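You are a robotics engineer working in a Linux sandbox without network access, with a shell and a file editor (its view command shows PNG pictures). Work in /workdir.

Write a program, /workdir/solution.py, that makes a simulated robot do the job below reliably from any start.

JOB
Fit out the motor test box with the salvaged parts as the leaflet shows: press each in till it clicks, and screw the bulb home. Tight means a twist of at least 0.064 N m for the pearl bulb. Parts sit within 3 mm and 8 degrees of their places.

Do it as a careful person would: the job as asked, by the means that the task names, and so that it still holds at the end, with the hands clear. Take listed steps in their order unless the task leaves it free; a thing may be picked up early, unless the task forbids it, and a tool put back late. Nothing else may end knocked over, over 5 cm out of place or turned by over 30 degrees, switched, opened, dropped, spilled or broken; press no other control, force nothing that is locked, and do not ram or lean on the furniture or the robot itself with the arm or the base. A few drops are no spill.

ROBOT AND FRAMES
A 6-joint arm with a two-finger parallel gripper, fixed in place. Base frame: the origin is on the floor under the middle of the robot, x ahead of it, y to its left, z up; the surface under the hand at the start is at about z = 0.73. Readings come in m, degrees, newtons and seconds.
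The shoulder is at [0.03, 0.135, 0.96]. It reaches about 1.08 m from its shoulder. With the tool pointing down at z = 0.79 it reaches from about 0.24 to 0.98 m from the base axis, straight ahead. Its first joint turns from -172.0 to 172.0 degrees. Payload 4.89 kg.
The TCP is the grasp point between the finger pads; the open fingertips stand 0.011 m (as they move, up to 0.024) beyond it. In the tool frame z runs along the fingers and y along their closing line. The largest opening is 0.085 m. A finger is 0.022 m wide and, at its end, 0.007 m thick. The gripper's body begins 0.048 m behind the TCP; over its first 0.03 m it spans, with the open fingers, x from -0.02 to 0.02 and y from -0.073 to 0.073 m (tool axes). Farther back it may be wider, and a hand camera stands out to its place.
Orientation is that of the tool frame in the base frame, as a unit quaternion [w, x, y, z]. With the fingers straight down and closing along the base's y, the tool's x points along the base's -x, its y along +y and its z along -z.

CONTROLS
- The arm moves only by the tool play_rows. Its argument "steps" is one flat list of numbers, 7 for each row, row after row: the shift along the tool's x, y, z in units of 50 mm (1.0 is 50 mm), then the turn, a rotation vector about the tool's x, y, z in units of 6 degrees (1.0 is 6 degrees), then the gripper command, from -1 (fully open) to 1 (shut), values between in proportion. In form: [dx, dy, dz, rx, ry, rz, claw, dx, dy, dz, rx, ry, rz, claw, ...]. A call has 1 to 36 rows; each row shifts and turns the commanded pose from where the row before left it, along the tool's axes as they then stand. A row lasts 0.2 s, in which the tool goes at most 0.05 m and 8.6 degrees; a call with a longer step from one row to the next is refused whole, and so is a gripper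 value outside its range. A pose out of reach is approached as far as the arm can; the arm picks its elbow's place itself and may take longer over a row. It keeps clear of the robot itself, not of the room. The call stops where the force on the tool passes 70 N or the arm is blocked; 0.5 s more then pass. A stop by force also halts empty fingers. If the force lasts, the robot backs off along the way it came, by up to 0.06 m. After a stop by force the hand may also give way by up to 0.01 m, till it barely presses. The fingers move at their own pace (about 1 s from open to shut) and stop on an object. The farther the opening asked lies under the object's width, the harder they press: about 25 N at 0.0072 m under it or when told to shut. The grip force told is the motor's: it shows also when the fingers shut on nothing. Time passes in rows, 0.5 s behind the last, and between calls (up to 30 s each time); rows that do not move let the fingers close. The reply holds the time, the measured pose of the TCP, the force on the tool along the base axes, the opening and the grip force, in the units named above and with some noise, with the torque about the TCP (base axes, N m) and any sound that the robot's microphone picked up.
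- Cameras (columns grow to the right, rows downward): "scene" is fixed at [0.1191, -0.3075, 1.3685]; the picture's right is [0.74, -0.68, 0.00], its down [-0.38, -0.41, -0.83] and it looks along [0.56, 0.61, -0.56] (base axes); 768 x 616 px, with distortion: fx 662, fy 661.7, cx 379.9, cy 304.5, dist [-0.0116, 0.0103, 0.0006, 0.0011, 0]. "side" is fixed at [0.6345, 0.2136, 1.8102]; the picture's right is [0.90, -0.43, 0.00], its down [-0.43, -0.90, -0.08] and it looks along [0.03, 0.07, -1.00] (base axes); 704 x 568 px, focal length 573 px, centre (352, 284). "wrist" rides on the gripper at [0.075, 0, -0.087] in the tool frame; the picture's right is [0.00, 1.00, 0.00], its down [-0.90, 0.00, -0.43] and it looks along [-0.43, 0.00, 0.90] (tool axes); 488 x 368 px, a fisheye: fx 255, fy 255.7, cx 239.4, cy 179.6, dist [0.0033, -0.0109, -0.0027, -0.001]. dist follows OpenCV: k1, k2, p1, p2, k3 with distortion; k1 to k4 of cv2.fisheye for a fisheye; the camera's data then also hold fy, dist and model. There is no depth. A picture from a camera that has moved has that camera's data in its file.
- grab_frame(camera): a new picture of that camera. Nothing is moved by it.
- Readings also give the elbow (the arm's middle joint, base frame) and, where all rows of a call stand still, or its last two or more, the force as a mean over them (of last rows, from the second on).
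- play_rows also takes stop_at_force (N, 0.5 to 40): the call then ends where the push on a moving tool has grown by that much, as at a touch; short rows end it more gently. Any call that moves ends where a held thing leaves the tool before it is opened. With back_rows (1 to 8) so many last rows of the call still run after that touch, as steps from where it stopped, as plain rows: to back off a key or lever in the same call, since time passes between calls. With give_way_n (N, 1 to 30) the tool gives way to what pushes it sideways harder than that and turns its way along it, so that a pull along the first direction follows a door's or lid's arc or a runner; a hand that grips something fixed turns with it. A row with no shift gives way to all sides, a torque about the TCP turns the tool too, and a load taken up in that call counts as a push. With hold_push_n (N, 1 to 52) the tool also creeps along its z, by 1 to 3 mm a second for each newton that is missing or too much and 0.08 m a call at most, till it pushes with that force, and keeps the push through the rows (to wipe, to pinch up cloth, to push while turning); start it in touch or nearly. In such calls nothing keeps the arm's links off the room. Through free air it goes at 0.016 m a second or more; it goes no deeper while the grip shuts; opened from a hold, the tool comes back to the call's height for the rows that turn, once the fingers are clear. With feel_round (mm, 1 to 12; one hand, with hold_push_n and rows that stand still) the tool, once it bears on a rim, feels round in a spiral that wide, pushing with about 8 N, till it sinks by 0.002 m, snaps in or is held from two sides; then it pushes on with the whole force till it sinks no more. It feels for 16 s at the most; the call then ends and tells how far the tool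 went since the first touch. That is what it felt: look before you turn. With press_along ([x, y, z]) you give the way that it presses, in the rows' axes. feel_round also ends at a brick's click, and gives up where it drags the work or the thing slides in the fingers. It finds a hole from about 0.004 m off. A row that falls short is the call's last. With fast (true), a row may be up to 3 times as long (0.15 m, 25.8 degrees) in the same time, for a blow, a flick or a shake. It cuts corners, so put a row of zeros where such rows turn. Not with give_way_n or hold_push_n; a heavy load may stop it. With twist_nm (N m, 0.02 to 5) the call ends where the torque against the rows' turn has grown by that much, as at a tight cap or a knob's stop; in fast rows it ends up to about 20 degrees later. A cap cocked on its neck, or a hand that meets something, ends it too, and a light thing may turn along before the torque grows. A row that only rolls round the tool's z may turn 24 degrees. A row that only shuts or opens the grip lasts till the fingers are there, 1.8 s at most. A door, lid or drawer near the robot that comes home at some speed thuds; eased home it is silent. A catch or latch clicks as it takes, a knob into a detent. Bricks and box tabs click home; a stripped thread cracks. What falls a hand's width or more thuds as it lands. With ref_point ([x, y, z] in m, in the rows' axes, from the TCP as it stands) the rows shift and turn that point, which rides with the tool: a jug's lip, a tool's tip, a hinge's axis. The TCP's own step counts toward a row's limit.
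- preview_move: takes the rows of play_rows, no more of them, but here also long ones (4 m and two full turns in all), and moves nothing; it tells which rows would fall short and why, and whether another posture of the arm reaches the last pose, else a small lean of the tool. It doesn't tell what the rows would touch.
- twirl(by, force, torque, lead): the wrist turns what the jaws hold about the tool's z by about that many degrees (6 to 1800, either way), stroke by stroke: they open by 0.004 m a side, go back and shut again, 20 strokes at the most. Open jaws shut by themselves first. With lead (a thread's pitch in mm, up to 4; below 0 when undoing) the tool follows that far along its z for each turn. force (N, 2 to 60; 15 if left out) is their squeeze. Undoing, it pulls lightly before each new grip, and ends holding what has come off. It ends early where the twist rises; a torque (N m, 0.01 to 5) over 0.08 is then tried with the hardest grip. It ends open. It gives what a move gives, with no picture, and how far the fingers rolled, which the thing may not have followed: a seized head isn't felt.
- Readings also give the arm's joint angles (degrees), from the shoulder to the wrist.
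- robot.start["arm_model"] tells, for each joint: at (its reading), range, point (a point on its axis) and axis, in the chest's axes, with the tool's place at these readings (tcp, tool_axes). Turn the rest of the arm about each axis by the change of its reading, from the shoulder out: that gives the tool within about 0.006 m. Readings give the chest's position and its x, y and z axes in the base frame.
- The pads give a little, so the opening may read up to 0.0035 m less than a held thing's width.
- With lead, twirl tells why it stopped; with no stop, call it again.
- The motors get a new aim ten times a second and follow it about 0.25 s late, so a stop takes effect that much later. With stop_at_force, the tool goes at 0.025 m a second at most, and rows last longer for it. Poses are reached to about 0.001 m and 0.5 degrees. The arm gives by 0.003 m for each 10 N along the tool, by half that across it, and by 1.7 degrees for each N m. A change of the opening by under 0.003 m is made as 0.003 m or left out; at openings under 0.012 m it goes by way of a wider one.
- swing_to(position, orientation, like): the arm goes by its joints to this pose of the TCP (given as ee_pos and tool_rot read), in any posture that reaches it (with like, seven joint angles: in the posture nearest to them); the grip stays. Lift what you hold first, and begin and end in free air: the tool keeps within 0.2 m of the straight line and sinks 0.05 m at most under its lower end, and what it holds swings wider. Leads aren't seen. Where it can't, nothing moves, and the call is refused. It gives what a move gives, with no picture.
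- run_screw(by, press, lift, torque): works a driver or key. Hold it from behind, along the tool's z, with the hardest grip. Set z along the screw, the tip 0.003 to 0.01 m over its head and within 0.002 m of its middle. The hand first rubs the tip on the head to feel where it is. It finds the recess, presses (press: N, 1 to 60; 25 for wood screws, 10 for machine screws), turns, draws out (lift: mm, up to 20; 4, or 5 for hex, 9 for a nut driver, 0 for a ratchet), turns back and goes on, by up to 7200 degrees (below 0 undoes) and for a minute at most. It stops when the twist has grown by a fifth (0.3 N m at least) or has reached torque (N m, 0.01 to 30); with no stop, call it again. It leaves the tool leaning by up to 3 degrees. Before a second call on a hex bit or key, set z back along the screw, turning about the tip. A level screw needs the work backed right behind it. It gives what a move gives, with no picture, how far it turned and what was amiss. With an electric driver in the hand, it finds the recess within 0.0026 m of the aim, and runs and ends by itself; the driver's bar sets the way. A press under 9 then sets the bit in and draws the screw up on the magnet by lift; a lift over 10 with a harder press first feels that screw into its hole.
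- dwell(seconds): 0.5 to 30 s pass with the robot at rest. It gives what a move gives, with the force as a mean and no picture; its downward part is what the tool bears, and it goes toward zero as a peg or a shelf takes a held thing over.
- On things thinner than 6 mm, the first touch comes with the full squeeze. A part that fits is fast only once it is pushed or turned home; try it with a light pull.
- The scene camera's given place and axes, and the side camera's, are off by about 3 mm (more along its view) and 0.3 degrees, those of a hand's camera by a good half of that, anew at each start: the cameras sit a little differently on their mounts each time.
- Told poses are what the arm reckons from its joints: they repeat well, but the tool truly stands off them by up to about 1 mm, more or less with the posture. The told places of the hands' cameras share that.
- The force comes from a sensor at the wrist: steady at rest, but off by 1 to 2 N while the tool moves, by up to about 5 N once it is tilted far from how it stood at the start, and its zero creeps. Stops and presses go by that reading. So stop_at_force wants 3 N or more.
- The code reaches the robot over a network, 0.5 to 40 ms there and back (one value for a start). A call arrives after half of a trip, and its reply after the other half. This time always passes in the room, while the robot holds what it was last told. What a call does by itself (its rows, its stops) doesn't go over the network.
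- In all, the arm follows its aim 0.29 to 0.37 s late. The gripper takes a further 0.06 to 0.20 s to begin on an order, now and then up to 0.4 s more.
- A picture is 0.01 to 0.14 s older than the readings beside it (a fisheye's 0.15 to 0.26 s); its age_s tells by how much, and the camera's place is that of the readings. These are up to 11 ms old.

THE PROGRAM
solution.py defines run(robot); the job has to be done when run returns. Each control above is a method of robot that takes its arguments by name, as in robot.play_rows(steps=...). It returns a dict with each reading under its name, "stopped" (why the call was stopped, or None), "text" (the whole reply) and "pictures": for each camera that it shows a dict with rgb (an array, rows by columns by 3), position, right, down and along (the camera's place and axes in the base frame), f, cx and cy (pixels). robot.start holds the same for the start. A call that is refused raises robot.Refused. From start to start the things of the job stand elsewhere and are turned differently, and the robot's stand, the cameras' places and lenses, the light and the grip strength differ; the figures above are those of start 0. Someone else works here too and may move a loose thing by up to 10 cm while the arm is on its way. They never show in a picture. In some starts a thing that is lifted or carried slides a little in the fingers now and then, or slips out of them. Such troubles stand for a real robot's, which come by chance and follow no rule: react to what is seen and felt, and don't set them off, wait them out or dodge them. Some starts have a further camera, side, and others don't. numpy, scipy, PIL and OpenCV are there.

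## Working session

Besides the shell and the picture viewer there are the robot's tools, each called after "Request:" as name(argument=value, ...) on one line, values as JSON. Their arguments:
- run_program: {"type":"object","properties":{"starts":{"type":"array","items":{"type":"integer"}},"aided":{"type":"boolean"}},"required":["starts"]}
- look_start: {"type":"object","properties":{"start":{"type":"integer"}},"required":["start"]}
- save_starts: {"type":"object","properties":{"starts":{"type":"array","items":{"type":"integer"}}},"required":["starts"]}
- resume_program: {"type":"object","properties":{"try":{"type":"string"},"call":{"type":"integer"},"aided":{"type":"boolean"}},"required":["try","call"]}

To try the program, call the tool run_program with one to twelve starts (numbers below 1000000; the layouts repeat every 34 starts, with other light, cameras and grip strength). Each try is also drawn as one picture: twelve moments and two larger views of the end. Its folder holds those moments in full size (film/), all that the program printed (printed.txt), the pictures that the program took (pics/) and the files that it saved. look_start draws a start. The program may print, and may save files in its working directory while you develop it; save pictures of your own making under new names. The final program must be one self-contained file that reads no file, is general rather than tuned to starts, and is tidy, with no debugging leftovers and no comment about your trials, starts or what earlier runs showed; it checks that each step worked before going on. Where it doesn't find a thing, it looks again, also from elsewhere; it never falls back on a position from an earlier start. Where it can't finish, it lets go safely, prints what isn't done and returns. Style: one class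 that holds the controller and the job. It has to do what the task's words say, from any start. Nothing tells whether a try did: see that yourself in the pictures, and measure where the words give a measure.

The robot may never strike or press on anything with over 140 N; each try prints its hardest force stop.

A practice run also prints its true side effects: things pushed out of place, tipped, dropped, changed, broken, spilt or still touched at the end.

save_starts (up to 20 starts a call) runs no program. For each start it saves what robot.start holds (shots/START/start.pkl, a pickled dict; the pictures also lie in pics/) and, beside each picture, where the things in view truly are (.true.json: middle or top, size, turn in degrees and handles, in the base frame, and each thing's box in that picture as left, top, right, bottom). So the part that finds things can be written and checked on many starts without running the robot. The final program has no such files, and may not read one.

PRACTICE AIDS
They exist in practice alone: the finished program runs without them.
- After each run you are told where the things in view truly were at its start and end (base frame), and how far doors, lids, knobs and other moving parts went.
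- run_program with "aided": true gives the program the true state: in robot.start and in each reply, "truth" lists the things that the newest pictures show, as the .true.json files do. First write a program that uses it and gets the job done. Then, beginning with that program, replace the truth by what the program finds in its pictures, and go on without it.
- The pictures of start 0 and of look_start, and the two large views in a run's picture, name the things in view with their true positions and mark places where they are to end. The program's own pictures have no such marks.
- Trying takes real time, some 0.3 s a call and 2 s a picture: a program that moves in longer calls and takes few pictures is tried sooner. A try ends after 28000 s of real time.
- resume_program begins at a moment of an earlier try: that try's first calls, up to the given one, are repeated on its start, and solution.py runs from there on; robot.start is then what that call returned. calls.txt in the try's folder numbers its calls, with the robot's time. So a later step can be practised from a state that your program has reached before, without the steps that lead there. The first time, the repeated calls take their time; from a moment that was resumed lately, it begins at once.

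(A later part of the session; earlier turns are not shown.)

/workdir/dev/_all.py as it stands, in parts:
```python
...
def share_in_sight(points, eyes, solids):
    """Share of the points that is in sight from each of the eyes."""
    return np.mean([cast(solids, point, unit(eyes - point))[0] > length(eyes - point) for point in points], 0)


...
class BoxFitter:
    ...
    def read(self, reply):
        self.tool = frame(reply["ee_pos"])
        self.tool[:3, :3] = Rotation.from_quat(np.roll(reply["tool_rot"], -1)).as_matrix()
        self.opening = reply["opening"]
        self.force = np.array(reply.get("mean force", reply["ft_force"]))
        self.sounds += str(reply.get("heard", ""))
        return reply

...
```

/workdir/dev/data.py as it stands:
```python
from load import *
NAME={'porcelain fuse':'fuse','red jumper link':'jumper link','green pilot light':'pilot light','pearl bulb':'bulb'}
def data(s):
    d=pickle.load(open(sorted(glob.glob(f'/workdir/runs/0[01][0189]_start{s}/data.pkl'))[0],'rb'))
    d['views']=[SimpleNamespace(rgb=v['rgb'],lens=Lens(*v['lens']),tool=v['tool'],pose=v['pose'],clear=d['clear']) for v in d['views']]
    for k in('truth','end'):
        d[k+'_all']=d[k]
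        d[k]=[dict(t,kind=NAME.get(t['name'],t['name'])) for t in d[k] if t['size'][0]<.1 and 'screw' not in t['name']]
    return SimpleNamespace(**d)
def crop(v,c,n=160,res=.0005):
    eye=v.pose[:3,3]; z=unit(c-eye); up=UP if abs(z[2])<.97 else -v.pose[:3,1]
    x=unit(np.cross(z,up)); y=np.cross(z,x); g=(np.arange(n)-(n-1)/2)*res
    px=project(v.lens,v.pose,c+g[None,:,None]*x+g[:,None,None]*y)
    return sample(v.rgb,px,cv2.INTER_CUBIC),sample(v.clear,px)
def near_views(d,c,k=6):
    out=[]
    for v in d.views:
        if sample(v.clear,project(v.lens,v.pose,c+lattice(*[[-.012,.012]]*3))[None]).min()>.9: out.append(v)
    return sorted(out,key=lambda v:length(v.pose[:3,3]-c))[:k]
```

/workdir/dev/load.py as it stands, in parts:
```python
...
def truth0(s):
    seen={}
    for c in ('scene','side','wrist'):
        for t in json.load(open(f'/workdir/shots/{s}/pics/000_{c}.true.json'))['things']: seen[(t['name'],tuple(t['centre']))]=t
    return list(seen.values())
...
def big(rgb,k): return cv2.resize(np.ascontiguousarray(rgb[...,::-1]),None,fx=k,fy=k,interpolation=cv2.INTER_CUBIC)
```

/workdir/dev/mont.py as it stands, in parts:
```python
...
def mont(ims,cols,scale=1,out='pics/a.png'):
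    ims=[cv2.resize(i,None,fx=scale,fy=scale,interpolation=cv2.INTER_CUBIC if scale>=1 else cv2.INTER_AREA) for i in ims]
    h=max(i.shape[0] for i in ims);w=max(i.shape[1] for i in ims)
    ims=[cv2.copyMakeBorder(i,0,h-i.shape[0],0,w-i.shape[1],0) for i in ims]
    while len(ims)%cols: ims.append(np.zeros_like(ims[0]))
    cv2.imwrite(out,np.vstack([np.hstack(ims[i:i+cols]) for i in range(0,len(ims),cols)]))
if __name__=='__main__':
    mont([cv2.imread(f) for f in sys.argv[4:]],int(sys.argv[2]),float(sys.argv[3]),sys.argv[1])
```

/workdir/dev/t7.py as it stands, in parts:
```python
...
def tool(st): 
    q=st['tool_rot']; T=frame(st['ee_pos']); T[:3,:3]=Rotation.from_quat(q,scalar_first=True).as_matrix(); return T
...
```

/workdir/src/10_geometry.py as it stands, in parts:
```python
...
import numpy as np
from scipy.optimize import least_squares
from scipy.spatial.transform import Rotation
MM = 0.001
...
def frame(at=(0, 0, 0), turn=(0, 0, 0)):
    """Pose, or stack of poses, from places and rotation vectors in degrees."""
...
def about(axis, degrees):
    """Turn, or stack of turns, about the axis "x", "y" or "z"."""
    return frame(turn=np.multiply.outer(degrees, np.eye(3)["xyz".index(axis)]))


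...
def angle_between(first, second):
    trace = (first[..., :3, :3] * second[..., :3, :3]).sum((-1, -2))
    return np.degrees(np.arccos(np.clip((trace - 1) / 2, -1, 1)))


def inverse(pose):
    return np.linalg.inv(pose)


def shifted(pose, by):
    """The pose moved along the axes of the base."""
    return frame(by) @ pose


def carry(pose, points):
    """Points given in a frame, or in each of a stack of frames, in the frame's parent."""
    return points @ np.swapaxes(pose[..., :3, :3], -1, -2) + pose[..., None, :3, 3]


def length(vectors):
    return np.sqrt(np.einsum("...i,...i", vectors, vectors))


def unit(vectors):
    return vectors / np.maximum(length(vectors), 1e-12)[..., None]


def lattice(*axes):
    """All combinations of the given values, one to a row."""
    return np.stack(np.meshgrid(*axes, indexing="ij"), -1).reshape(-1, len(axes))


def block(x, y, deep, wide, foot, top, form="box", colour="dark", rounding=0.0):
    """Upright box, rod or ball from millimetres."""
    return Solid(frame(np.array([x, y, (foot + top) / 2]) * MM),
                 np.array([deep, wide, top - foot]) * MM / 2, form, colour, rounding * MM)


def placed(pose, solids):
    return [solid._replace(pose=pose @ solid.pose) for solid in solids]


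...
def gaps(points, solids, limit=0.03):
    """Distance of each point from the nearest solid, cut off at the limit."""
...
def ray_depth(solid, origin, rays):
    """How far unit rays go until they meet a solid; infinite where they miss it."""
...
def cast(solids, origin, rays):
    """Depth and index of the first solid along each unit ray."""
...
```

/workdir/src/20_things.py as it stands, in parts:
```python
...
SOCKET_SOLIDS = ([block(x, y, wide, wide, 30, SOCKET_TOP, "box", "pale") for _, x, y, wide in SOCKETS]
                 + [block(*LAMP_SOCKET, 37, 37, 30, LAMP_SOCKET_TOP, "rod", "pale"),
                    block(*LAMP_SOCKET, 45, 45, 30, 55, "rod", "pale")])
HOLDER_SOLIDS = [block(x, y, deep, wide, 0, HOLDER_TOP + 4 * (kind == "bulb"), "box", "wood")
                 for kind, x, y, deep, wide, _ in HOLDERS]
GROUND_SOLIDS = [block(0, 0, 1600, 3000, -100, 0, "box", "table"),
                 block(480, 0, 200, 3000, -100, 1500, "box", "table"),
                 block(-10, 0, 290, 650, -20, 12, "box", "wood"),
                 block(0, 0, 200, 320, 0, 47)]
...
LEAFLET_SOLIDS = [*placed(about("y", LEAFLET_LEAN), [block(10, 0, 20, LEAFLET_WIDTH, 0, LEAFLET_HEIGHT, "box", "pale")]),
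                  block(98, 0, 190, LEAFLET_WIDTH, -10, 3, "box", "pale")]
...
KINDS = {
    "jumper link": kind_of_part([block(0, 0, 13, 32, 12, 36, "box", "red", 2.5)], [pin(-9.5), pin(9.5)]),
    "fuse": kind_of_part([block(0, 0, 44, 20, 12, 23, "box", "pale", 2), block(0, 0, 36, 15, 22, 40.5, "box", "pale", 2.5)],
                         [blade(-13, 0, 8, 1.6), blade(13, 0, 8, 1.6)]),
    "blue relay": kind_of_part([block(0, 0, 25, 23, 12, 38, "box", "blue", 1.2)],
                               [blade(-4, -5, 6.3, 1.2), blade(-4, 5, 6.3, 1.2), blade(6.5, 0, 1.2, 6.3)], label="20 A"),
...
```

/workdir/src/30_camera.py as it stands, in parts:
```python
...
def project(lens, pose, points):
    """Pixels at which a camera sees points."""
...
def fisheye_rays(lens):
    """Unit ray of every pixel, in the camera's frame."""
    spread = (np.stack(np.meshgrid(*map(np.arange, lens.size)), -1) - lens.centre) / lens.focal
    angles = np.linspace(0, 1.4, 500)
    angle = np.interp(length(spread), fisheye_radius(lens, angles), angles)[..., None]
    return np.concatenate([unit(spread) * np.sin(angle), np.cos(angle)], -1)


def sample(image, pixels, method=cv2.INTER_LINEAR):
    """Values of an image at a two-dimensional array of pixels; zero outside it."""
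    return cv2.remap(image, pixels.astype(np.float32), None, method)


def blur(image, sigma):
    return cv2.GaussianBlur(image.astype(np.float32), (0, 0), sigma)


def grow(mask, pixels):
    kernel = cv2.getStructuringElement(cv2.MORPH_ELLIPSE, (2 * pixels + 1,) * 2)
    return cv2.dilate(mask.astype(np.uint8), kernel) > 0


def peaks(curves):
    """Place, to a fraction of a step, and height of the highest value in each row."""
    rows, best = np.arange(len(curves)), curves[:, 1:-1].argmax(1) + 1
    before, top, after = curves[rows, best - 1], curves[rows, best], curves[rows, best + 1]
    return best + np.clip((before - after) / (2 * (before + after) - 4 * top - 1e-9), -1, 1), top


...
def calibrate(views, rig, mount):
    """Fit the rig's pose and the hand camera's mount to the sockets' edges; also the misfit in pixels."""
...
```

```bash
cd /workdir && cat > dev/t11.py <<'E'
from data import *
out={}
for s in range(34):
    d=data(s,False); r,m,_=calibrate(d.views[:d.marks[0]],d.rig,d.mount); out[s]=calibrate(d.views,r,m)[:2]
pickle.dump(out,open('dev/calib.pkl','wb'))
E
python3 - <<'E'
p='/workdir/dev/data.py'; s=open(p).read()
s=s.replace("def data(s):","def data(s,cal=True):").replace("    return SimpleNamespace(**d)","""    if cal:
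        d['rig'],d['mount']=pickle.load(open('/workdir/dev/calib.pkl','rb'))[s]
        d['fixed']=placed(d['rig'],GROUND_SOLIDS+HOLDER_SOLIDS+SOCKET_SOLIDS)+placed(d['leaflet'],LEAFLET_SOLIDS)
        for v in d['views']:
            v.pose=v.tool@d['mount']
            if hasattr(S,'white_balance'): v.balance=white_balance(v,d['fixed'])
    return SimpleNamespace(**d)""")
open(p,'w').write(s)
E
python3 dev/t11.py
cat > src/40_parts.py <<'E'
# ---------------------------------------------------------------- colours

# Mean and spread of the tones log(red / green), log(green / blue) and log(green).
COLOURS = {
    "wood": ((0.37, 0.51, 4.80), (0.05, 0.05, 0.40)),
    "table": ((0.33, 0.33, 4.55), (0.04, 0.05, 0.30)),
    "pale": ((0.16, 0.19, 5.00), (0.07, 0.06, 0.40)),
    "dark": ((0.29, 0.26, 3.70), (0.09, 0.10, 0.25)),
    "red": ((1.20, 0.43, 3.80), (0.16, 0.16, 0.45)),
    "green": ((-0.42, 0.70, 4.40), (0.18, 0.15, 0.45)),
    "blue": ((-0.10, -0.27, 4.20), (0.11, 0.10, 0.45)),
    "yellow": ((0.38, 1.40, 4.80), (0.08, 0.20, 0.40)),
    "brass": ((0.42, 0.85, 4.40), (0.10, 0.15, 0.55)),
}
USUAL_TONES = {name: np.float32(mean) for name, (mean, _) in COLOURS.items()}


def tones_of(rgb):
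    return np.log(np.maximum(rgb, 0) + np.float32(8)) @ np.float32([[1, 0, 0], [-1, 1, 1], [0, -1, 0]])


def colours_met(solids, origin, rays):
    """Depth and number of the colour of what each ray meets."""
    depth, index = cast(solids, origin, rays)
    return depth, np.array([list(COLOURS).index(solid.colour) for solid in solids] + [1])[index]


def white_balance(view, solids):
    """How the tones of board and table differ in this picture from their usual ones."""
    depth, met = colours_met(solids, view.pose[:3, 3], fisheye_rays(view.lens)[::6, ::6] @ view.pose[:3, :3].T)
    plain = (met < 2) & (depth < 0.5) & (view.clear[::6, ::6] > 0)
    if plain.sum() < 100:
        return np.zeros(3, np.float32)
    usual = np.float32([COLOURS["wood"][0], COLOURS["table"][0]])[met[plain]]
    return np.median(tones_of(view.rgb[::6, ::6][plain]) - usual, 0)


def evidence_of(tones, expected, colours):
    """For each colour: how much better, from -1 to 1, it explains each pixel than what is expected there."""
    unlike = np.stack([length((tones - np.float32(mean)) / np.float32(spread)) for mean, spread in COLOURS.values()])
    usual = np.take_along_axis(unlike, expected[None], 0)[0]
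    maps = {}
    for colour in colours:
        own = list(COLOURS).index(colour)
        other = np.minimum(usual, np.delete(unlike, own, 0).min(0) + 0.7)
        maps[colour] = np.clip((other - unlike[own]) / 1.5, -1, 1)
    return maps


# ---------------------------------------------------------------- finding the parts

VOTE_STEP = 0.007
PATCH_STEP, PATCH_SIZE = 0.0005, 220


def colour_votes(views, rig, solids):
    """Points that fill the space over the table, and for each colour how well the views agree on it there."""
    axes = [np.arange(*span, VOTE_STEP) for span in ((-0.35, 0.33), (-0.58, 0.58), (0.006, 0.11))]
    points = carry(rig, lattice(*axes)).reshape(len(axes[0]), -1, 3)
    colours = {kind.colour for kind in KINDS.values()}
    votes, count = dict.fromkeys(colours, 0), 1.5
    for view in views:
        eye = view.pose[:3, 3]
        depth, met = colours_met(solids, eye, fisheye_rays(view.lens)[::2, ::2] @ view.pose[:3, :3].T)
        maps = evidence_of(tones_of(blur(view.rgb, 1)[::2, ::2]) - view.balance, met, colours)
        pixels, far = project(view.lens, view.pose, points) / 2, length(points - eye)
        weight = ((sample(np.minimum(depth, 0.6) * view.clear[::2, ::2], pixels, cv2.INTER_NEAREST) > far)
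                  * np.minimum(0.25 / far, 1) ** 2)
        count = count + weight
        for colour in colours:
            alike = grow(met == list(COLOURS).index(colour), 1)
            votes[colour] = votes[colour] + weight * sample(np.minimum(maps[colour], ~alike), pixels)
    shape = [len(axis) for axis in axes]
    free = gaps(points, solids) > 0.003
    return points.reshape(*shape, 3), {colour: np.maximum(free * vote / count, 0).reshape(shape)
                                       for colour, vote in votes.items()}


def blobs(points, votes, size):
    """Middles of the strongest clusters of votes."""
    votes, found = votes.copy(), []
    for _ in range(6):
        smooth = uniform_filter(votes, 3)
        if smooth.max() < 0.02:
            break
        middle = points[np.unravel_index(smooth.argmax(), smooth.shape)]
        some = votes > 0
        for _ in range(4):
            middle = np.average(points[some], 0, votes[some] * (length(points[some] - middle) < size) + 1e-12)
        found.append((middle, smooth.max()))
        votes[some] *= length(points[some] - middle) > size * 1.1
    return found


def cut_patch(view, middle, solids, colours):
    """The picture round a point as a camera aimed straight at that point would show it."""
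    eye = view.pose[:3, 3]
    along = unit(middle - eye)
    right = unit(np.cross(view.pose[:3, 1], along))
    pose = frame(eye)
    pose[:3, :3] = np.column_stack([right, np.cross(along, right), along])
    steps = (np.arange(PATCH_SIZE) - (PATCH_SIZE - 1) / 2) * PATCH_STEP
    plane = middle + steps[:, None] * right + steps[:, None, None] * pose[:3, 1]
    pixels = project(view.lens, view.pose, plane)
    rgb = sample(view.rgb.astype(np.float32), pixels, cv2.INTER_CUBIC)
    depth, met = (array.repeat(2, 0).repeat(2, 1) for array in
                  colours_met(solids, eye, unit(plane[::2, ::2] + plane[1::2, 1::2] - 2 * eye)))
    depth = np.minimum(depth, 2) * (sample(view.clear, pixels) > 0.99)
    return SimpleNamespace(pose=pose, into=inverse(pose), far=length(middle - eye), rgb=blur(rgb, 0.7),
                           depth=cv2.erode(depth.astype(np.float32), np.ones((5, 5))), clear=depth > 0,
                           evidence={colour: values * (depth > 0) for colour, values in
                                     evidence_of(tones_of(blur(rgb, 1)) - view.balance, met, colours).items()})


def patch_pixels(patch, points):
    """Pixels of points that are given in the patch's own frame."""
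    return points[..., :2] / points[..., 2:] * (patch.far / PATCH_STEP) + (PATCH_SIZE - 1) / 2


@lru_cache(maxsize=None)
def rounded_points(half, form, rounding):
    around, up = np.radians(lattice(np.arange(7.5, 360, 15), np.arange(-82.5, 90, 15))).T
    ways = np.column_stack([np.cos(around) * np.cos(up), np.sin(around) * np.cos(up), np.sin(up)])
    core = np.sign(ways) if form == "box" else np.column_stack([unit(ways[:, :2]), np.sign(ways[:, 2])])
    return core * (np.array(half) - rounding) + ways * rounding


def hull_points(solid):
    """Points whose convex hull is the solid with its rounded edges."""
    return carry(solid.pose, rounded_points(tuple(solid.half), solid.form, solid.rounding))


def all_turns(kind):
    """Orientations about twenty degrees apart; those that look the same are left out."""
    spins = about("z", [0] if kind.round else np.arange(0, 180, 22.5))
    return np.vstack([about("z", around) @ about("y", tilt) @ spins for tilt in np.arange(0, 181, 22.5)
                      for around in np.linspace(0, 360, int(17 * np.sin(np.radians(tilt))) + 1, endpoint=False)])


def rough_poses(kind, patches, middle):
    """The best few different poses by the overlap of the body's outline with its colour."""
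    turns = all_turns(kind) @ frame(-kind.middle)
    shifts = lattice(*[np.arange(-3, 4) * 0.003] * 3)
    cell = 5
    cells = lattice(*[np.arange(PATCH_SIZE // cell) * cell] * 2)[:, ::-1]
    total = 0
    for patch in patches:
        shapes = np.zeros((len(turns), PATCH_SIZE // cell, PATCH_SIZE // cell), np.uint8)
        for solid in kind.body:
            points = hull_points(solid._replace(half=solid.half - 0.001))[::5]
            pixels = patch_pixels(patch, carry(patch.into @ frame(middle) @ turns, points))
            for shape, cloud in zip(shapes, np.int32(pixels * 16 / cell)):
                cv2.fillConvexPoly(shape, cv2.convexHull(cloud), 1, shift=4)
        evidence = np.maximum(patch.evidence[kind.colour], -1.0 * (patch.depth > patch.far - 0.01))
        moved = sample(blur(evidence, 2), cells + (shifts @ patch.pose[:3, :2] / PATCH_STEP)[:, None])
        total = total + np.float32(shapes.reshape(len(turns), -1)) @ moved.T
    scores, poses = total.max(1), frame(middle + shifts[total.argmax(1)]) @ turns
    chosen = []
    for _ in range(5):
        chosen.append(poses[scores.argmax()])
        scores[np.minimum(*[angle_between(poses, chosen[-1] @ about("z", spin)) for spin in (0, 180)]) < 40] = -np.inf
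    return chosen


def outline(patch, solids, spacing):
    """Visible points on the solids' outlines, in the patch's frame, their outward normals in the picture,
    the numbers of their solids and whether a solid of the same colour lies behind them."""
    solids, rows = placed(patch.into, solids), []
    for number, solid in enumerate(solids):
        points = hull_points(solid)
        pixels = patch_pixels(patch, points)
        ring = cv2.convexHull(np.float32(pixels), returnPoints=False)[:, 0]
        ring = np.append(ring, ring[0])
        sides = np.diff(pixels[ring], axis=0)
        run = np.append(0, np.cumsum(length(sides)))
        places = np.arange(0.5, run[-1], spacing / PATCH_STEP)
        side = np.searchsorted(run, places) - 1
        share = ((places - run[side]) / (run[side + 1] - run[side]))[:, None]
        rows.append((points[ring[side]] * (1 - share) + points[ring[side + 1]] * share,
                     unit(sides[side])[:, ::-1] * (1, -1), np.full(len(side), number)))
    points, normals, numbers = map(np.concatenate, zip(*rows))
    shown, inner = np.ones(len(points), bool), np.zeros(len(points), bool)
    for number, solid in enumerate(solids if len(solids) > 1 else []):
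        depth = np.where(numbers == number, np.inf, ray_depth(solid, np.zeros(3), unit(points)))
        shown &= depth > length(points)
        inner |= np.isfinite(depth) & np.array([other.colour == solid.colour for other in solids])[numbers]
    return points[shown], normals[shown], numbers[shown], inner[shown]


def find_outline(patch, solids, reach):
    """Search the picture across the outline: its points and normals, how far off it was found and how surely."""
    points, normals, numbers, inner = outline(patch, solids, 0.0015)
    steps = np.arange(-round(reach / PATCH_STEP) - 2, round(reach / PATCH_STEP) + 3)
    lines = patch_pixels(patch, points)[:, None] + steps[:, None] * normals[:, None]
    seen = sample(patch.depth, lines, cv2.INTER_NEAREST) > length(points)[:, None] - 0.006
    evidence = np.zeros(seen.shape)
    for number in np.unique(numbers):
        evidence[numbers == number] = sample(patch.evidence[solids[number].colour], lines[numbers == number])
    evidence = np.maximum(evidence, -1.0 * seen) * ~inner[:, None]
    rgb = sample(patch.rgb, lines)
    change = length(rgb[:, 2:] - rgb[:, :-2]) / (rgb.mean((1, 2))[:, None] + 20) * patch.far / 0.12
    fit = (0.5 * (np.cumsum(evidence, 1) - evidence / 2)[:, 1:-1]
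           + np.log1p((change * (seen[:, 2:] & seen[:, :-2]) / 0.08) ** 2) - 1.5 * (steps[1:-1] / steps[-2]) ** 2)
    place, top = peaks(fit)
    chance = np.exp(fit - fit.max(1)[:, None])
    spread = (chance * (np.arange(fit.shape[1]) - place[:, None]) ** 2).sum(1) / chance.sum(1)
    sure = (top >= fit.max(1)) * seen[:, len(steps) // 2] * np.clip(change[np.arange(len(fit)), np.int32(place + 0.5)] / 0.15, 0, 1) ** 2
    return points, normals, (place + steps[1]) * PATCH_STEP, sure / (1 + spread / (2 + reach / MM)), seen[:, len(steps) // 2]


def refine(kind, solids, pose, patches, reaches, prior=None):
    """Move the pose until the solids' outlines lie on the edges in the pictures.

    Each picture may be a little off by itself. Returns the pose, these offsets and the share of the outline found.
    """
    offsets = np.zeros((len(patches), 2))
    for reach in reaches:
        middle = carry(pose, kind.middle[None])[0]
        rows, errors, weights, count = [], [], [], 0
        for number, patch in enumerate(patches):
            seen_at = shifted(pose, patch.pose[:3, :2] @ offsets[number])
            points, normals, error, sure, seen = find_outline(patch, placed(seen_at, solids), reach * MM)
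            way = np.column_stack([normals, -(normals * points[:, :2]).sum(1) / points[:, 2]])
            way = way * (patch.far / points[:, 2:]) @ patch.pose[:3, :3].T
            row = np.zeros((len(way), 6 + offsets.size))
            row[:, :3], row[:, 3:6] = way, np.radians(np.cross(carry(patch.pose, points) - middle, way)) / MM
            row[:, 6 + 2 * number:8 + 2 * number] = normals
            rows.append(row)
            errors.append(error / MM)
            weights.append(sure * min(0.15 / patch.far, 1) ** 2)
            count += seen.sum() * min(0.15 / patch.far, 1) ** 2
        rows, errors, weights = map(np.concatenate, (rows, errors, weights))
        stiffness = np.r_[[0.3] * 3, [0.02] * 3, [25.0] * offsets.size]
        pull = np.r_[np.zeros(6), -offsets.ravel() / MM]
        step = np.zeros(len(pull))
        for scale in (0.6, 0.35, 0.25):
            robust = weights / (1 + ((errors - rows @ step) / (scale * reach)) ** 2)
            step = np.linalg.solve(rows.T @ (rows * robust[:, None]) + np.diag(stiffness),
                                   rows.T @ (robust * errors) + stiffness * pull)
        pose = frame(middle + step[:3] * MM, step[3:6]) @ shifted(pose, -middle)
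        offsets = offsets + step[6:].reshape(-1, 2) * MM
    found = (weights * np.exp(-((errors - rows @ step) / 0.6) ** 2)).sum()
    return SimpleNamespace(pose=pose, offsets=offsets, found=found, quality=found / (count + 10))


E
sed -i 's/^from scipy.optimize import least_squares/from scipy.ndimage import uniform_filter\nfrom scipy.optimize import least_squares/' src/10_geometry.py
cat > dev/t12.py <<'E'
from data import *
out={}
for s in range(34):
    d=data(s); t0=time.time()
    P,V=colour_votes(d.views[:d.marks[0]],d.rig,d.fixed); line=''
    for col in sorted(V):
        B=blobs(P,V[col],.028); T=[t for t in d.truth if KINDS[t['kind']].colour==col]; line+=' |'+col[:2]
        for m,q in B:
            e=[length(m-t['centre']) for t in T]; i=np.argmin(e)
            line+=' %.2f:%s%d'%(q,T[i]['kind'][0],e[i]*1000) if e[i]<.02 else ' (%.2f)'%q
    print(s,'%.1f'%(time.time()-t0),line.replace('0.','.'))
E
python3 dev/t12.py
```

```text
0 0.9  |bl .60:b8 (.04) (.02) |da (.58) .37:b11 (.33) (.32) (.31) (.28) |gr .61:p9 (.03) |pa .74:b15 (.69) .65:f7 .61:f7 .59:g16 .45:f7 |re .62:j11 .56:j7 (.02) |ye .49:y2 (.04)
1 0.8  |bl .60:b7 (.06) (.03) (.02) |da (.54) (.32) (.30) (.27) (.24) (.24) |gr .61:p0 (.02) |pa .72:f7 .71:b13 .59:f11 (.59) (.58) .50:f3 |re .54:j5 .46:j7 |ye .54:y5 (.02)
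2 0.8  |bl .62:b6 (.05) (.04) |da (.57) (.32) (.30) .28:b10 (.26) (.23) |gr .56:p3 (.07) (.04) (.04) |pa .73:b15 .68:f8 (.65) .55:f9 .51:g18 .47:f7 |re .55:j5 .34:j13 |ye .52:y1 (.04) (.02)
3 1.0  |bl .67:b7 (.03) |da (.44) (.27) (.26) (.26) (.20) (.19) |gr .65:p6 (.06) (.04) |pa .74:g6 .72:b15 .70:f12 .65:f11 (.58) .47:f7 |re .60:j9 .41:j6 (.05) (.02) |ye .53:y5
4 1.0  |bl .65:b6 (.02) (.02) |da (.56) (.35) (.33) (.31) (.29) (.21) |gr .63:p3 (.04) (.02) |pa .74:b14 .72:f12 (.61) (.58) .58:f8 .55:f2 |re .55:j6 .18:j11 |ye .52:y4
5 0.8  |bl .65:b9 |da (.57) (.40) (.34) (.31) (.25) (.24) |gr .63:p2 (.02) |pa .72:f10 .71:b15 .71:f12 .68:g6 .61:f5 (.55) |re .55:j5 .44:j7 (.04) |ye .66:y3 (.04)
6 0.8  |bl .67:b9 |da (.54) .32:b8 (.31) (.30) (.29) (.25) |gr .60:p3 (.03) |pa .75:b16 .73:f11 .69:f13 .62:g9 (.57) .54:f9 |re .67:j6 .54:j11 (.04) (.03) |ye .62:y1 (.09)
7 0.8  |bl .54:b9 (.14) (.03) (.02) |da (.58) (.42) (.35) (.33) (.28) .27:b10 |gr .58:p5 (.02) |pa .72:f10 .72:b15 .72:f10 (.68) .64:f8 .58:g19 |re .51:j6 .40:j8 (.03) |ye .48:y1
8 0.8  |bl .66:b7 (.02) |da (.60) (.36) (.36) (.31) (.26) (.23) |gr .50:p2 (.03) (.03) (.02) |pa .73:f12 .71:b17 .64:g10 .62:f11 .52:f9 (.50) |re .50:j6 .42:j7 (.05) (.04) |ye .55:y2 (.06) (.02)
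9 0.8  |bl .61:b9 (.04) |da (.57) (.42) (.37) (.35) (.25) (.25) |gr .69:p3 (.05) (.03) (.02) |pa .76:f10 .71:b17 (.67) (.56) .55:f11 .47:g15 |re .62:j10 .46:j10 (.08) (.04) |ye .59:y1 (.10) (.06)
10 0.8  |bl .71:b7 (.06) (.03) |da (.52) (.33) (.29) (.29) (.20) (.19) |gr .55:p8 (.16) (.09) |pa .73:f10 .71:b16 .66:f9 (.63) (.60) .52:g17 |re .57:j6 .45:j7 (.08) |ye .29:y4 (.03)
11 0.8  |bl .68:b6 (.04) |da (.54) (.33) (.30) (.26) (.24) (.20) |gr .59:p7 |pa .72:f12 .70:f12 .69:b16 .56:g4 (.53) (.43) |re .59:j7 .32:j10 |ye .61:y1 (.09)
12 0.8  |bl .63:b8 (.15) (.03) (.02) |da (.52) (.37) (.36) (.35) (.29) (.25) |gr .57:p2 (.06) |pa .69:f7 .68:f11 .64:b18 .60:g8 .56:f10 (.51) |re .56:j6 .53:j13 (.14) (.07) (.04) (.03) |ye .51:y1
13 0.8  |bl .72:b7 |da (.55) (.34) (.31) (.24) (.20) (.18) |gr .68:p3 |pa .75:f10 .74:b16 (.66) .64:f9 (.61) .57:f14 |re .64:j10 .53:j6 (.03) |ye .59:y2 (.14) (.09)
14 0.9  |bl .58:b8 (.15) (.06) (.05) (.02) |da (.58) (.33) (.31) .28:b13 (.25) (.23) |gr .68:p3 (.06) (.02) |pa .56:f9 (.56) (.55) .51:f7 (.44) .42:g17 |re .45:j6 .44:j7 (.03) (.02) |ye .29:y6
15 0.9  |bl .69:b6 (.03) |da (.48) .40:b5 (.35) (.32) (.27) (.24) |gr .65:p3 (.05) (.03) |pa .72:f8 .72:b14 (.69) .67:f9 .58:g17 .56:f10 |re .54:j6 .51:j6 |ye .59:y1 (.09)
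16 0.8  |bl .66:b6 (.10) (.03) (.02) |da (.56) (.38) (.32) (.32) (.31) (.24) |gr .53:p3 (.04) |pa .74:b15 .73:f10 .67:f10 (.66) (.55) .53:g16 |re .62:j12 .45:j5 (.07) (.02) |ye .66:y2 (.04)
17 0.8  |bl .56:b9 (.15) (.08) (.03) (.02) |da (.59) (.39) (.37) (.33) (.32) (.28) |gr .62:p3 |pa .68:g14 .68:b17 .62:f9 .60:f8 .49:f13 (.46) |re .60:j5 .42:j7 (.09) (.08) |ye .55:y5 (.06)
18 1.2  |bl .55:b9 (.04) (.03) |da (.54) (.36) (.33) (.31) (.26) (.22) |gr .66:p3 |pa .73:b16 .72:f12 (.68) .64:f10 .63:f11 (.59) |re .63:j11 .53:j8 (.08) (.07) (.03) |ye .59:y1 (.10) (.08)
19 1.1  |bl .60:b7 (.07) (.04) (.03) |da (.57) (.40) (.35) (.30) (.29) (.18) |gr .70:p3 |pa .74:b15 .71:f12 (.70) .61:f9 (.56) .55:g16 |re .53:j5 .48:j6 (.04) |ye .49:y4
20 1.0  |bl .68:b7 (.08) (.04) (.03) |da (.49) (.35) (.29) (.28) (.22) (.20) |gr .58:p4 (.03) |pa .75:f11 .74:b16 .70:f11 .64:f6 .60:g9 (.59) |re .56:j7 .55:j11 |ye .63:y1 (.06)
21 1.0  |bl .68:b6 (.13) |da (.51) (.32) (.30) .27:b7 (.24) (.22) |gr .52:p4 (.11) (.02) |pa .72:b15 .72:f11 .71:f11 .60:g8 .59:f2 (.59) |re .50:j5 .45:j6 (.04) (.04) |ye .24:y12
22 0.8  |bl .53:b9 (.05) |da (.53) (.34) (.29) (.27) .26:b14 (.23) |gr .67:p4 (.26) (.16) (.11) (.07) (.03) |pa .64:f9 .54:b17 (.54) (.52) .48:g16 .47:f5 |re .57:j6 .49:j5 (.06) (.06) (.05) (.02) |ye .46:y5
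23 1.0  |bl .66:b6 (.08) (.04) (.02) |da (.55) (.35) (.35) (.28) (.24) (.22) |gr .65:p3 |pa .78:b17 .72:f12 .70:f8 .65:f10 .62:g9 (.60) |re .55:j6 .49:j6 (.05) (.02) |ye .46:y4
24 1.0  |bl .57:b8 (.03) |da (.54) (.34) (.32) (.30) (.26) .25:b7 |gr .69:p2 |pa .74:f10 .72:b15 (.71) .63:f8 (.60) .59:f11 |re .61:j9 .42:j6 (.03) |ye .62:y1
25 0.9  |bl .72:b7 (.11) |da (.58) (.32) (.30) (.26) (.22) (.20) |gr .62:p3 (.03) |pa .66:b18 .65:f7 (.62) .54:f7 .54:f13 .50:g16 |re .54:j6 .52:j6 (.05) |ye .15:y6
26 0.9  |bl .66:b6 (.07) (.02) |da (.57) (.31) (.30) (.30) .26:b10 (.21) |gr .61:p6 |pa .78:b18 .73:f12 (.69) .57:g17 .57:f8 .49:f11 |re .61:j10 .38:j7 (.12) (.03) (.03) (.03) |ye .67:y3
27 1.0  |bl .69:b7 (.04) (.03) (.02) |da (.51) (.34) (.34) (.30) (.28) (.23) |gr .54:p3 (.04) (.03) |pa .77:b16 .68:f10 .63:f10 .53:f9 .47:g13 (.43) |re .61:j8 .49:j14 (.15) (.11) (.03) (.03) |ye .51:y4
28 0.9  |bl .56:b9 (.03) (.03) (.03) |da (.51) (.34) .33:b6 (.32) (.29) (.23) |gr .54:p3 (.04) |pa .74:b15 .72:g8 .71:f11 (.57) (.44) .44:f6 |re .53:j6 .41:j8 (.02) (.02) |ye .61:y6
29 0.9  |bl .71:b7 (.03) |da (.58) (.40) (.39) (.34) (.32) (.26) |gr .74:p3 |pa .74:b17 .72:f12 .72:f9 (.63) (.57) .57:f10 |re .55:j6 .49:j6 (.07) (.02) |ye .60:y6
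30 0.9  |bl .69:b7 (.13) (.02) (.02) |da (.58) (.37) (.35) (.32) (.32) (.22) |gr .57:p5 (.04) (.04) (.02) |pa .74:b16 .71:f12 (.68) .63:f10 (.56) .53:g18 |re .58:j6 .51:j6 (.05) |ye .52:y5
31 0.9  |bl .59:b9 (.03) (.02) |da (.51) (.33) (.32) .31:b7 (.30) (.27) |gr .62:p7 |pa .79:b16 .74:f15 .66:g7 (.57) (.44) .44:f11 |re .59:j8 .56:j7 |ye .57:y7
32 0.9  |bl .68:b8 (.06) (.03) (.03) |da (.57) (.36) (.33) (.29) (.29) (.22) |gr .58:p2 (.03) (.02) |pa .73:f8 .72:b16 .69:f7 (.58) .58:g15 .58:f7 |re .61:j10 .47:j6 (.07) (.07) |ye .62:y1 (.05) (.03)
33 1.1  |bl .67:b7 |da (.58) (.33) (.27) (.27) (.26) (.23) |gr .66:p3 |pa .75:b16 .74:f12 .64:g7 .61:f10 (.58) .47:f5 |re .59:j6 .58:j7 (.08) |ye .38:y2
```

```bash
cd /workdir && python3 - <<'E'
p='src/40_parts.py'; s=open(p).read()
s=s.replace('''alike = grow(met == list(COLOURS).index(colour), 1)''','''alike = grow(met >= PALE if colour == "dark" else met == list(COLOURS).index(colour), 2)''')
s=s.replace('USUAL_TONES = {name: np.float32(mean) for name, (mean, _) in COLOURS.items()}','PALE = list(COLOURS).index("pale")')
s=s.replace('plain = (met < 2)','plain = (met < PALE)')
open(p,'w').write(s)
E
cat > dev/t12.py <<'E'
from data import *
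out={}
for s in range(0,34):
    d=data(s); t0=time.time()
    P,V=colour_votes(d.views[:d.marks[0]],d.rig,d.fixed); line=''
    for col in ['dark']:
        B=blobs(P,V[col],.028); T=[t for t in d.truth if KINDS[t['kind']].colour==col]
        for m,q in B[:3]:
            e=[length(m-t['centre']) for t in T]; i=np.argmin(e)
            line+=' %.2f:%s%d'%(q,T[i]['kind'][0],e[i]*1000) if e[i]<.02 else ' (%.2f %s)'%(q,np.int32(carry(inverse(d.rig),m[None])[0]*1000))
    print(s,line.replace('0.','.'),end=';')
E
python3 dev/t12.py
```

```text
0  .36:b12 (.11 [ 313 -131   49]) (.10 [ 275 -131   80]);1  (.10 [316 244  50]) (.09 [260 283  94]) (.09 [-141  561   93]);2  .27:b10 (.10 [313 247  49]) (.09 [261 281  93]);3  .15:b12 (.08 [-138  561   94]) (.07 [280 177  67]);4  .13:b12 (.10 [-138  563   95]) (.09 [ 315 -233   45]);5  (.23 [281 256  84]) .21:b6 (.21 [262 288  94]);6  .29:b9 (.14 [311 233  58]) (.10 [267 253  90]);7  .26:b10 (.16 [ 316 -236   48]) (.15 [304 200  59]);8  .19:b3 (.10 [ 314 -240   47]) (.09 [ 253 -284   96]);9  .16:b13 (.14 [ 316 -257   45]) (.13 [ 258 -289   93]);10  (.14 [ 316 -234   46]) .14:b12 (.10 [-138  562   94]);11  (.09 [-140  563   94]) .06:b12 (.05 [ 307 -169   54]);12  .24:b15 (.13 [ 317 -233   44]) (.12 [-139  562   94]);13  .12:b12 (.11 [313 215  47]) (.10 [ 316 -238   45]);14  .26:b12 (.09 [-139  562   94]) (.06 [-81 162  66]);15  .35:b5 (.17 [ 295 -245   71]) (.16 [ 323 -233   47]);16  (.15 [304 242  62]) (.14 [266 256  92]) .13:b14;17  .24:b3 (.13 [ 313 -243   46]) (.12 [-140  563   93]);18  .13:b13 (.09 [-139  563   93]) (.05 [ 253 -283   98]);19  .18:b12 (.12 [ 315 -234   45]) (.08 [-139  561   94]);20  (.18 [261 210  89]) (.17 [306 195  57]) .13:b12;21  .26:b7 (.13 [ 255 -285   96]) (.12 [313 202  50]);22  .26:b14 (.08 [-139  561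   94]) (.05 [ 262 -176   90]);23  .15:b13 (.09 [-140  561   94]) (.07 [313 220  45]);24  .25:b7 (.08 [-140  562   94]) (.04 [ 316 -237   43]);25  (.11 [-140  563   93]) (.07 [ 315 -242   45]) .05:b14;26  .26:b10 (.15 [296 210  79]) (.14 [324 202  52]);27  .12:b14 (.10 [-141  561   95]) (.06 [315  95  55]);28  .33:b6 (.11 [ 317 -236   44]) (.10 [-140  561   95]);29  .21:b13 (.10 [-139  561   92]) (.08 [313 267  37]);30  .14:b13 (.11 [303 235  75]) (.10 [-141  562   94]);31  .28:b7 (.18 [293 241  73]) (.17 [323 230  47]);32  .15:b13 (.09 [-140  562   93]) (.03 [313 255  33]);33  .14:b14 (.13 [180 227  16]) (.11 [-141  561   94]);
```

```bash
cd /workdir && python3 - <<'E'
p='src/40_parts.py'; s=open(p).read()
s=s.replace('''def evidence_of(tones, expected, colours):
    """For each colour: how much better, from -1 to 1, it explains each pixel than what is expected there."""''','''def evidence_of(tones, expected, colours, bridge):
    """For each colour: how much better, from -1 to 1, it explains each pixel than what is expected there.

    Print and stripes up to the given number of pixels wide are bridged.
    """''')
s=s.replace('''        maps[colour] = np.clip((other - unlike[own]) / 1.5, -1, 1)
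''','''        kernel = cv2.getStructuringElement(cv2.MORPH_ELLIPSE, (1 if colour == "brass" else bridge,) * 2)
        maps[colour] = cv2.morphologyEx(np.clip((other - unlike[own]) / 1.5, -1, 1), cv2.MORPH_CLOSE, kernel)
''')
s=s.replace('view.balance, met, colours)\n','view.balance, met, colours, 5)\n').replace('view.balance, met, colours).items','view.balance, met, colours, 13).items')
s=s.replace("free = gaps(points, solids) > 0.003","free = np.abs(gaps(points, solids, 0.07) - 0.034) < 0.031")
open(p,'w').write(s)
E
cat >> dev/data.py <<'E'
H={'jumper link':36,'fuse':40.6,'blue relay':38,'black relay':40,'pilot light':46,'yellow capacitor':56,'grey capacitor':68,'bulb':71.5}
def centre(k,p): return carry(p,np.array([[0,0,H[k]/2000]]))[0]
def tilt(p): return np.degrees(np.arccos(np.clip(p[2,2],-1,1)))
def tyaw(p): return np.degrees(np.arctan2(-p[1,1],-p[0,1]))
def rigoff(d,s):
    b={t['name']:t for t in d.truth_all+d.end_all+truth0(s)}['motor test box']; return d.rig[:3,3]-(*b['centre'][:2],.73)
def show(patch,solids=(),ev=None,k=1.5,cut=35,off=(0,0)):
    im=np.clip(patch.rgb,0,255).astype(np.uint8) if ev is None else np.dstack([np.uint8(patch.evidence[ev]*127+128)]*3)
    im=big(im,k)
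    if len(solids):
        pts=outline(patch,placed(frame(patch.pose[:3,:2]@np.array(off,float)),solids),.0015)[0]
        for u in (patch_pixels(patch,pts)+.5)*k-.5:
            x,y=np.round(u).astype(int)
            if 0<=x<len(im) and 0<=y<len(im): im[y,x]=(255,255,0)
    c=int(cut*k); return im[c:len(im)-c,c:len(im)-c].copy()
def moved(d,t): return not any(e['kind']==t['kind'] and length(np.subtract(e['centre'],t['centre']))<.002 for e in d.end)
E
cat > dev/t13.py <<'E'
from data import *
from multiprocessing import Pool
def one(s):
    d=data(s); off=rigoff(d,s); res=[]
    for i,t in enumerate(d.truth):
        if moved(d,t): continue
        t0=time.time(); k=KINDS[t['kind']]; c=np.array(t['centre'])+(0,0,.006 if t['tilt']<20 else 0)+(0,0,.008*(t['kind']=='bulb'))
        vs=[v for v in near_views(d,c,9) if share_in_sight(c[None],v.pose[None,:3,3],d.fixed)[0]][:5]
        P=[cut_patch(v,c,d.fixed,{x.colour for x in k.bulk}) for v in vs]
        R=rough_poses(k,P[:4],c); t1=time.time()
        F=[refine(k,k.body,p,P,(5,4,3,2,2,1.5)) for p in R]; f=max(F,key=lambda f:f.found)
        f=refine(k,k.body,f.pose,P,(2,1.5,1.5,1))
        res.append(dict(s=s,i=i,kind=t['kind'],pose=f.pose,q=f.quality,e=(centre(t['kind'],f.pose)-t['centre']-off)*1000,tilt=tilt(f.pose),tt=t['tilt'],yaw=(tyaw(f.pose)-t['yaw']+90)%180-90,t=(t1-t0,time.time()-t1)))
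    return res
if __name__=='__main__':
    R=sum(Pool(2).map(one,range(34)),[]); pickle.dump(R,open('dev/fit.pkl','wb'))
    for k in KINDS:
        r=[x for x in R if x['kind']==k]; g=[x for x in r if length(x['e'])<2.5 and abs(x['tilt']-x['tt'])<6]
        print(k,len(r),len(g),'t',np.mean([x['t'] for x in r],0),'e',np.mean([x['e'] for x in g],0).round(2),np.std([x['e'] for x in g],0).round(2),'tilt %.2f yaw %.2f'%(np.sqrt(np.mean([(x['tilt']-x['tt'])**2 for x in g])),np.median([abs(x['yaw']) for x in g])),'q',np.percentile([x['q'] for x in g],[0,10,50,90]).round(2))
        if 'relay' not in k: print('   ',' '.join('%d.%d(e%.0f t%d/%d q%.2f)'%(x['s'],x['i'],length(x['e']),x['tilt'],x['tt'],x['q']) for x in r if not any(x is y for y in g)))
E
export OMP_NUM_THREADS=1 OPENBLAS_NUM_THREADS=1; python3 dev/t12.py | tr ';' '\n' | cut -c1-50 | sed 's/\[[^]]*\]*//g' | tr '\n' ';'; echo; time python3 dev/t13.py
```

```text
0  .40:b12 (.11 ) (.09 ;1  (.10 ) .10:b7 (.08 );2  .33:b10 (.11 ) (.08 );3  .18:b11 (.07 ) (.07 );4  .16:b12 (.09 ) (.07 ;5  .34:b3 (.23 ) (.21 );6  .33:b8 (.14 ) (.10 );7  .29:b11 (.16 ) (.15 ;8  .22:b3 (.11 ) (.09 ;9  .20:b12 (.14 ) (.11 ;10  .15:b12 (.14 ) (.08 ;11  .10:b11 (.05 ) (.03 ;12  .26:b14 (.13 ) (.05 ;13  .13:b12 (.11 ) (.11 ;14  .33:b13 (.08 ) (.05 ;15  .50:b4 (.17 ) (.16 ;16  .15:b14 (.15 ) (.14 ;17  .28:b3 (.14 ) (.14 ;18  .17:b12 (.05 ) (.04 ;19  .23:b11 (.12 ) (.07 ;20  (.20 ) (.16 ) .14:b1;21  .32:b7 (.12 ) (.11 ;22  .28:b13 (.05 ) (.05 ;23  .20:b12 (.07 ) (.07 ;24  .31:b6 (.05 ) (.04 ;25  (.07 ) .07:b13 (.03 ;26  .31:b10 (.14 ) (.14 ;27  .14:b13 (.06 ) (.06 ;28  .39:b7 (.13 ) (.11 ;29  .24:b13 (.09 ) (.08 ;30  .17:b13 (.11 ) (.11 ;31  .34:b6 (.18 ) (.17 );32  .18:b12 (.04 ) (.03 ;33  .15:b13 (.14 ) (.10 ;
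jumper link 67 29 t [0.2136 0.0973] e [-0.02 -0.02  0.15] [0.38 0.29 0.29] tilt 0.93 yaw 0.41 q [0.57 0.61 0.67 0.68]
    0.8(e12 t90/90 q0.66) 0.9(e12 t179/0 q0.68) 2.9(e12 t179/0 q0.67) 3.9(e12 t179/0 q0.71) 4.8(e12 t91/90 q0.53) 4.9(e12 t179/0 q0.64) 5.8(e12 t179/0 q0.62) 5.9(e12 t179/0 q0.64) 6.8(e12 t178/0 q0.63) 6.9(e12 t90/90 q0.65) 7.8(e12 t179/0 q0.67) 7.9(e12 t179/0 q0.65) 8.9(e12 t179/0 q0.64) 10.9(e12 t179/0 q0.66) 12.8(e12 t178/0 q0.67) 12.9(e12 t90/90 q0.68) 13.9(e13 t91/90 q0.66) 17.8(e13 t179/0 q0.63) 18.8(e12 t178/0 q0.61) 18.9(e12 t90/90 q0.68) 19.8(e12 t178/0 q0.69) 19.9(e12 t178/0 q0.67) 20.8(e12 t179/0 q0.59) 20.9(e12 t179/0 q0.66) 23.9(e12 t179/0 q0.68) 24.8(e12 t89/90 q0.64) 24.9(e12 t178/0 q0.65) 25.8(e12 t178/0 q0.62) 26.8(e12 t91/90 q0.64) 26.9(e12 t179/0 q0.64) 28.8(e12 t179/0 q0.61) 30.8(e12 t179/0 q0.68) 30.9(e12 t179/0 q0.67) 31.9(e12 t179/0 q0.70) 32.8(e12 t89/90 q0.64) 32.9(e12 t179/0 q0.65) 33.8(e12 t178/0 q0.61) 33.9(e12 t178/0 q0.71)
fuse 102 95 t [0.2349 0.1535] e [-0.05 -0.12  0.7 ] [0.38 0.35 0.3 ] tilt 0.92 yaw 0.52 q [0.48 0.55 0.6  0.64]
    7.0(e10 t65/93 q0.28) 11.1(e5 t98/98 q0.32) 15.0(e4 t111/98 q0.31) 25.0(e4 t102/90 q0.37) 31.0(e13 t84/0 q0.32) 33.0(e3 t112/98 q0.45) 33.1(e6 t69/61 q0.23)
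blue relay 34 16 t [0.2108 0.0981] e [ 0.07 -0.18  0.28] [0.35 0.29 0.27] tilt 0.85 yaw 0.43 q [0.58 0.6  0.64 0.68]
black relay 33 7 t [0.2119 0.1038] e [ 0.07  0.04 -0.14] [0.33 0.4  0.5 ] tilt 1.07 yaw 68.88 q [0.5  0.52 0.54 0.63]
pilot light 32 32 t [0.1672 0.1423] e [ 0.   -0.01  0.12] [0.24 0.24 0.2 ] tilt 0.72 yaw 27.51 q [0.56 0.6  0.63 0.68]
    
yellow capacitor 34 19 t [0.1662 0.1059] e [ 0.03  0.03 -0.37] [0.27 0.24 0.2 ] tilt 0.24 yaw 43.20 q [0.51 0.54 0.59 0.65]
    0.6(e11 t143/35 q0.52) 2.6(e12 t179/0 q0.57) 5.6(e12 t113/66 q0.62) 8.6(e11 t179/0 q0.58) 9.6(e11 t179/0 q0.57) 12.6(e12 t179/0 q0.60) 13.6(e11 t179/0 q0.61) 14.6(e12 t111/69 q0.60) 15.6(e11 t179/0 q0.61) 17.6(e11 t140/39 q0.66) 21.6(e11 t90/90 q0.64) 23.6(e11 t179/0 q0.59) 24.6(e12 t65/111 q0.57) 27.6(e12 t179/0 q0.59) 28.6(e11 t179/0 q0.61)
grey capacitor 33 19 t [0.1602 0.1117] e [-0.12 -0.04 -0.04] [0.29 0.17 0.24] tilt 0.38 yaw 21.93 q [0.53 0.56 0.61 0.64]
    4.5(e13 t179/0 q0.60) 5.5(e11 t90/90 q0.63) 8.5(e12 t89/90 q0.59) 11.5(e12 t68/112 q0.53) 16.5(e12 t179/0 q0.62) 18.5(e12 t179/0 q0.65) 20.5(e12 t89/90 q0.61) 25.5(e12 t179/0 q0.60) 26.5(e12 t179/0 q0.56) 27.5(e11 t89/90 q0.64) 28.5(e12 t89/90 q0.60) 29.5(e12 t179/0 q0.60) 30.5(e12 t179/0 q0.59) 33.5(e12 t89/90 q0.64)
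bulb 33 26 t [0.1723 0.1559] e [ 0.21 -0.03  1.16] [0.29 0.28 0.15] tilt 1.80 yaw 51.74 q [0.52 0.55 0.59 0.64]
    1.10(e27 t157/0 q0.36) 2.10(e20 t94/0 q0.49) 15.10(e13 t56/0 q0.50) 21.10(e8 t33/0 q0.62) 27.10(e8 t33/0 q0.59) 31.10(e15 t66/0 q0.51) 33.10(e15 t68/0 q0.55)
real	1m8.896s
user	2m1.289s
sys	0m1.893s
```

```bash
cd /workdir && export OMP_NUM_THREADS=1 OPENBLAS_NUM_THREADS=1; cat > dev/t14.py <<'E'
from data import *
R=pickle.load(open('dev/fit.pkl','rb')); cube=frame(turn=Rotation.create_group('O').as_rotvec(degrees=True)); G=[]
for s in range(34):
    d=data(s); off=rigoff(d,s); rs=[r for r in R if r['s']==s]
    for r in rs:
        t=d.truth[r['i']]; k=KINDS[r['kind']]
        V=r['pose']@frame(k.middle)@(cube if k.label else np.array([np.eye(4),about('x',180)]))@frame(-k.middle)
        if k.round: V=np.vstack([v@about('z',np.arange(0,180,.5)) for v in V])
        e=[length(centre(r['kind'],p)-t['centre']-off)*1000+abs(tilt(p)-t['tilt'])*.3+abs((tyaw(p)-t['yaw']+(180 if k.label else 90))%(360 if k.label else 180)-(180 if k.label else 90))*.1 for p in V]
        r['true']=V[np.argmin(e)]; r['ok']=min(e)<2.5
    for r in rs:
        if not r['ok']: continue
        k=KINDS[r['kind']]; c=carry(r['true'],k.middle[None])[0]
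        sol=d.fixed+[x for o in rs if o is not r for x in placed(o['true'],KINDS[o['kind']].body)]
        vs=[v for v in near_views(d,c,9) if share_in_sight(c[None],v.pose[None,:3,3],sol)[0] and length(v.pose[:3,3]-c)<.22][:5]
        if sum(g[0]==r['kind'] for g in G)<24 or (k.label and r['tt']>45):
            P=[cut_patch(v,c,sol,{x.colour for x in k.bulk}) for v in vs]
            if len(P)>1: G.append((r['kind'],s,r['tt'],r['true'],P))
pickle.dump(R,open('dev/fit.pkl','wb')); pickle.dump(G,open('/tmp/G.pkl','wb'))
E
python3 dev/t14.py; cat > dev/t15.py <<'E'
from data import *
G=pickle.load(open('/tmp/G.pkl','rb'))
M={'jumper link':(lambda x:[block(0,0,x[0],x[1],12,x[2],'box','red',x[3])],[13,32,36,2.5]),
'fuse':(lambda x:[block(0,0,x[0],x[1],12,x[2],'box','pale',x[3]),block(0,0,x[4],x[5],x[8],x[6],'box','pale',x[7])],[44,20,23,2,36,15,40.5,2.5,22]),
'blue relay':(lambda x:[block(0,0,x[0],x[1],12,x[2],'box','blue',x[3])],[25,23,38,1.2]),
'black relay':(lambda x:[block(0,0,x[0],x[1],12,x[2],'box','dark',x[3])],[29,29,40,1.2]),
'pilot light':(lambda x:[block(0,0,x[0],x[0],12,x[1],'rod','green',x[2]),block(0,0,x[3],x[3],20,x[4],'rod','green',x[5])],[24,30,1,19,46,8]),
'yellow capacitor':(lambda x:[block(0,0,x[0],x[0],12,x[1],'rod','yellow',x[2])],[26,56,2]),
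'grey capacitor':(lambda x:[block(0,0,x[0],x[0],12,x[1],'rod','pale',x[2])],[34,68,2]),
'bulb':(lambda x:[block(0,0,x[0],x[0],49-x[0]/2,49+x[0]/2,'ball','pale',x[0]/2),block(0,0,x[1],x[1],x[2],40,'rod','pale',3)],[45,29,20])}
for name,(f,x) in M.items():
    x=np.array(x,float); k=KINDS[name]; g=[list(a) for a in G if a[0]==name]
    for it in range(5):
        A=[];b=[];W=[]
        for a in g:
            fit=refine(k,f(x),a[3],a[4],(2,1.5,1.5)); a[3]=fit.pose
            for p,o in zip(a[4],fit.offsets):
                pose=shifted(fit.pose,p.pose[:3,:2]@o)
                pts,n,err,sure,_=find_outline(p,placed(pose,f(x)),.0015); num=outline(p,placed(pose,f(x)),.0015)[2]
                way=np.column_stack([n,-(n*pts[:,:2]).sum(1)/pts[:,2]])
                sup=lambda x:np.array([(way@hull_points(s).T).max(1) for s in placed(p.into@pose,f(x))])[num,np.arange(len(num))]*1000
                A.append(np.column_stack([(sup(x+.1*e)-sup(x))/.1 for e in np.eye(len(x))])); b.append(err*1000); W.append(sure/(1+(err*1000/.5)**2))
        A,b,W=map(np.concatenate,(A,b,W)); x=x+1.3*np.linalg.solve(A.T@(A*W[:,None])+np.eye(len(x)),A.T@(W*b))
    print(name,x.round(2),np.sqrt((W*b*b).sum()/W.sum()))
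ims=[]
for name in('blue relay','black relay'):
    k=KINDS[name]; acc=[]
    for a in G:
        if a[0]==name and a[2]<5:
            fit=refine(k,k.body,a[3],a[4],(2,1.5,1.5)); g=-(np.arange(160)-79.5)*.0002
            for p,o in zip(a[4],fit.offsets):
                pose=p.into@shifted(fit.pose,p.pose[:3,:2]@o)
                if pose[2,2]<-.6: acc.append(sample(p.rgb,patch_pixels(p,carry(pose,lattice(g,g,[H[name]/1000]))).reshape(160,160,2)))
    ims.append(np.uint8(np.mean(acc,0))[...,::-1])
for name in('blue relay','black relay'):
    k=KINDS[name]; L=[]
    for a in G:
        if a[0]==name and a[2]>45:
            fit=refine(k,k.body,a[3],a[4],(2,1.5,1.5))
            for p,o in zip(a[4],fit.offsets):
                if (p.into@fit.pose)[2,2]>-.1 and p.far<.16: L.append(show(p,placed(fit.pose,k.bulk),k=3.2,cut=60,off=o))
    ims+=L[:7]
ims[:2]=[cv2.resize(i,(320,320)) for i in ims[:2]]
mont(ims,4)
E
python3 dev/t15.py
```

```text
jumper link [13.07 31.94 36.13  3.14] 0.15339889156078193
fuse [43.87 19.82 23.43  1.88 35.96 14.88 40.77  3.17 22.8 ] 0.19956486258875028
blue relay [24.84 22.79 37.96  1.52] 0.1766043456036971
black relay [28.59 28.47 39.83  1.33] 0.2301215290948376
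pilot light [23.71 30.06  1.22 19.06 46.4   9.5 ] 0.20958118003145515
yellow capacitor [25.53 56.17  2.09] 0.25330212726563495
grey capacitor [33.74 68.09  1.98] 0.2387020463234684
bulb [45.2  26.11 18.06] 0.19948745330911624
```

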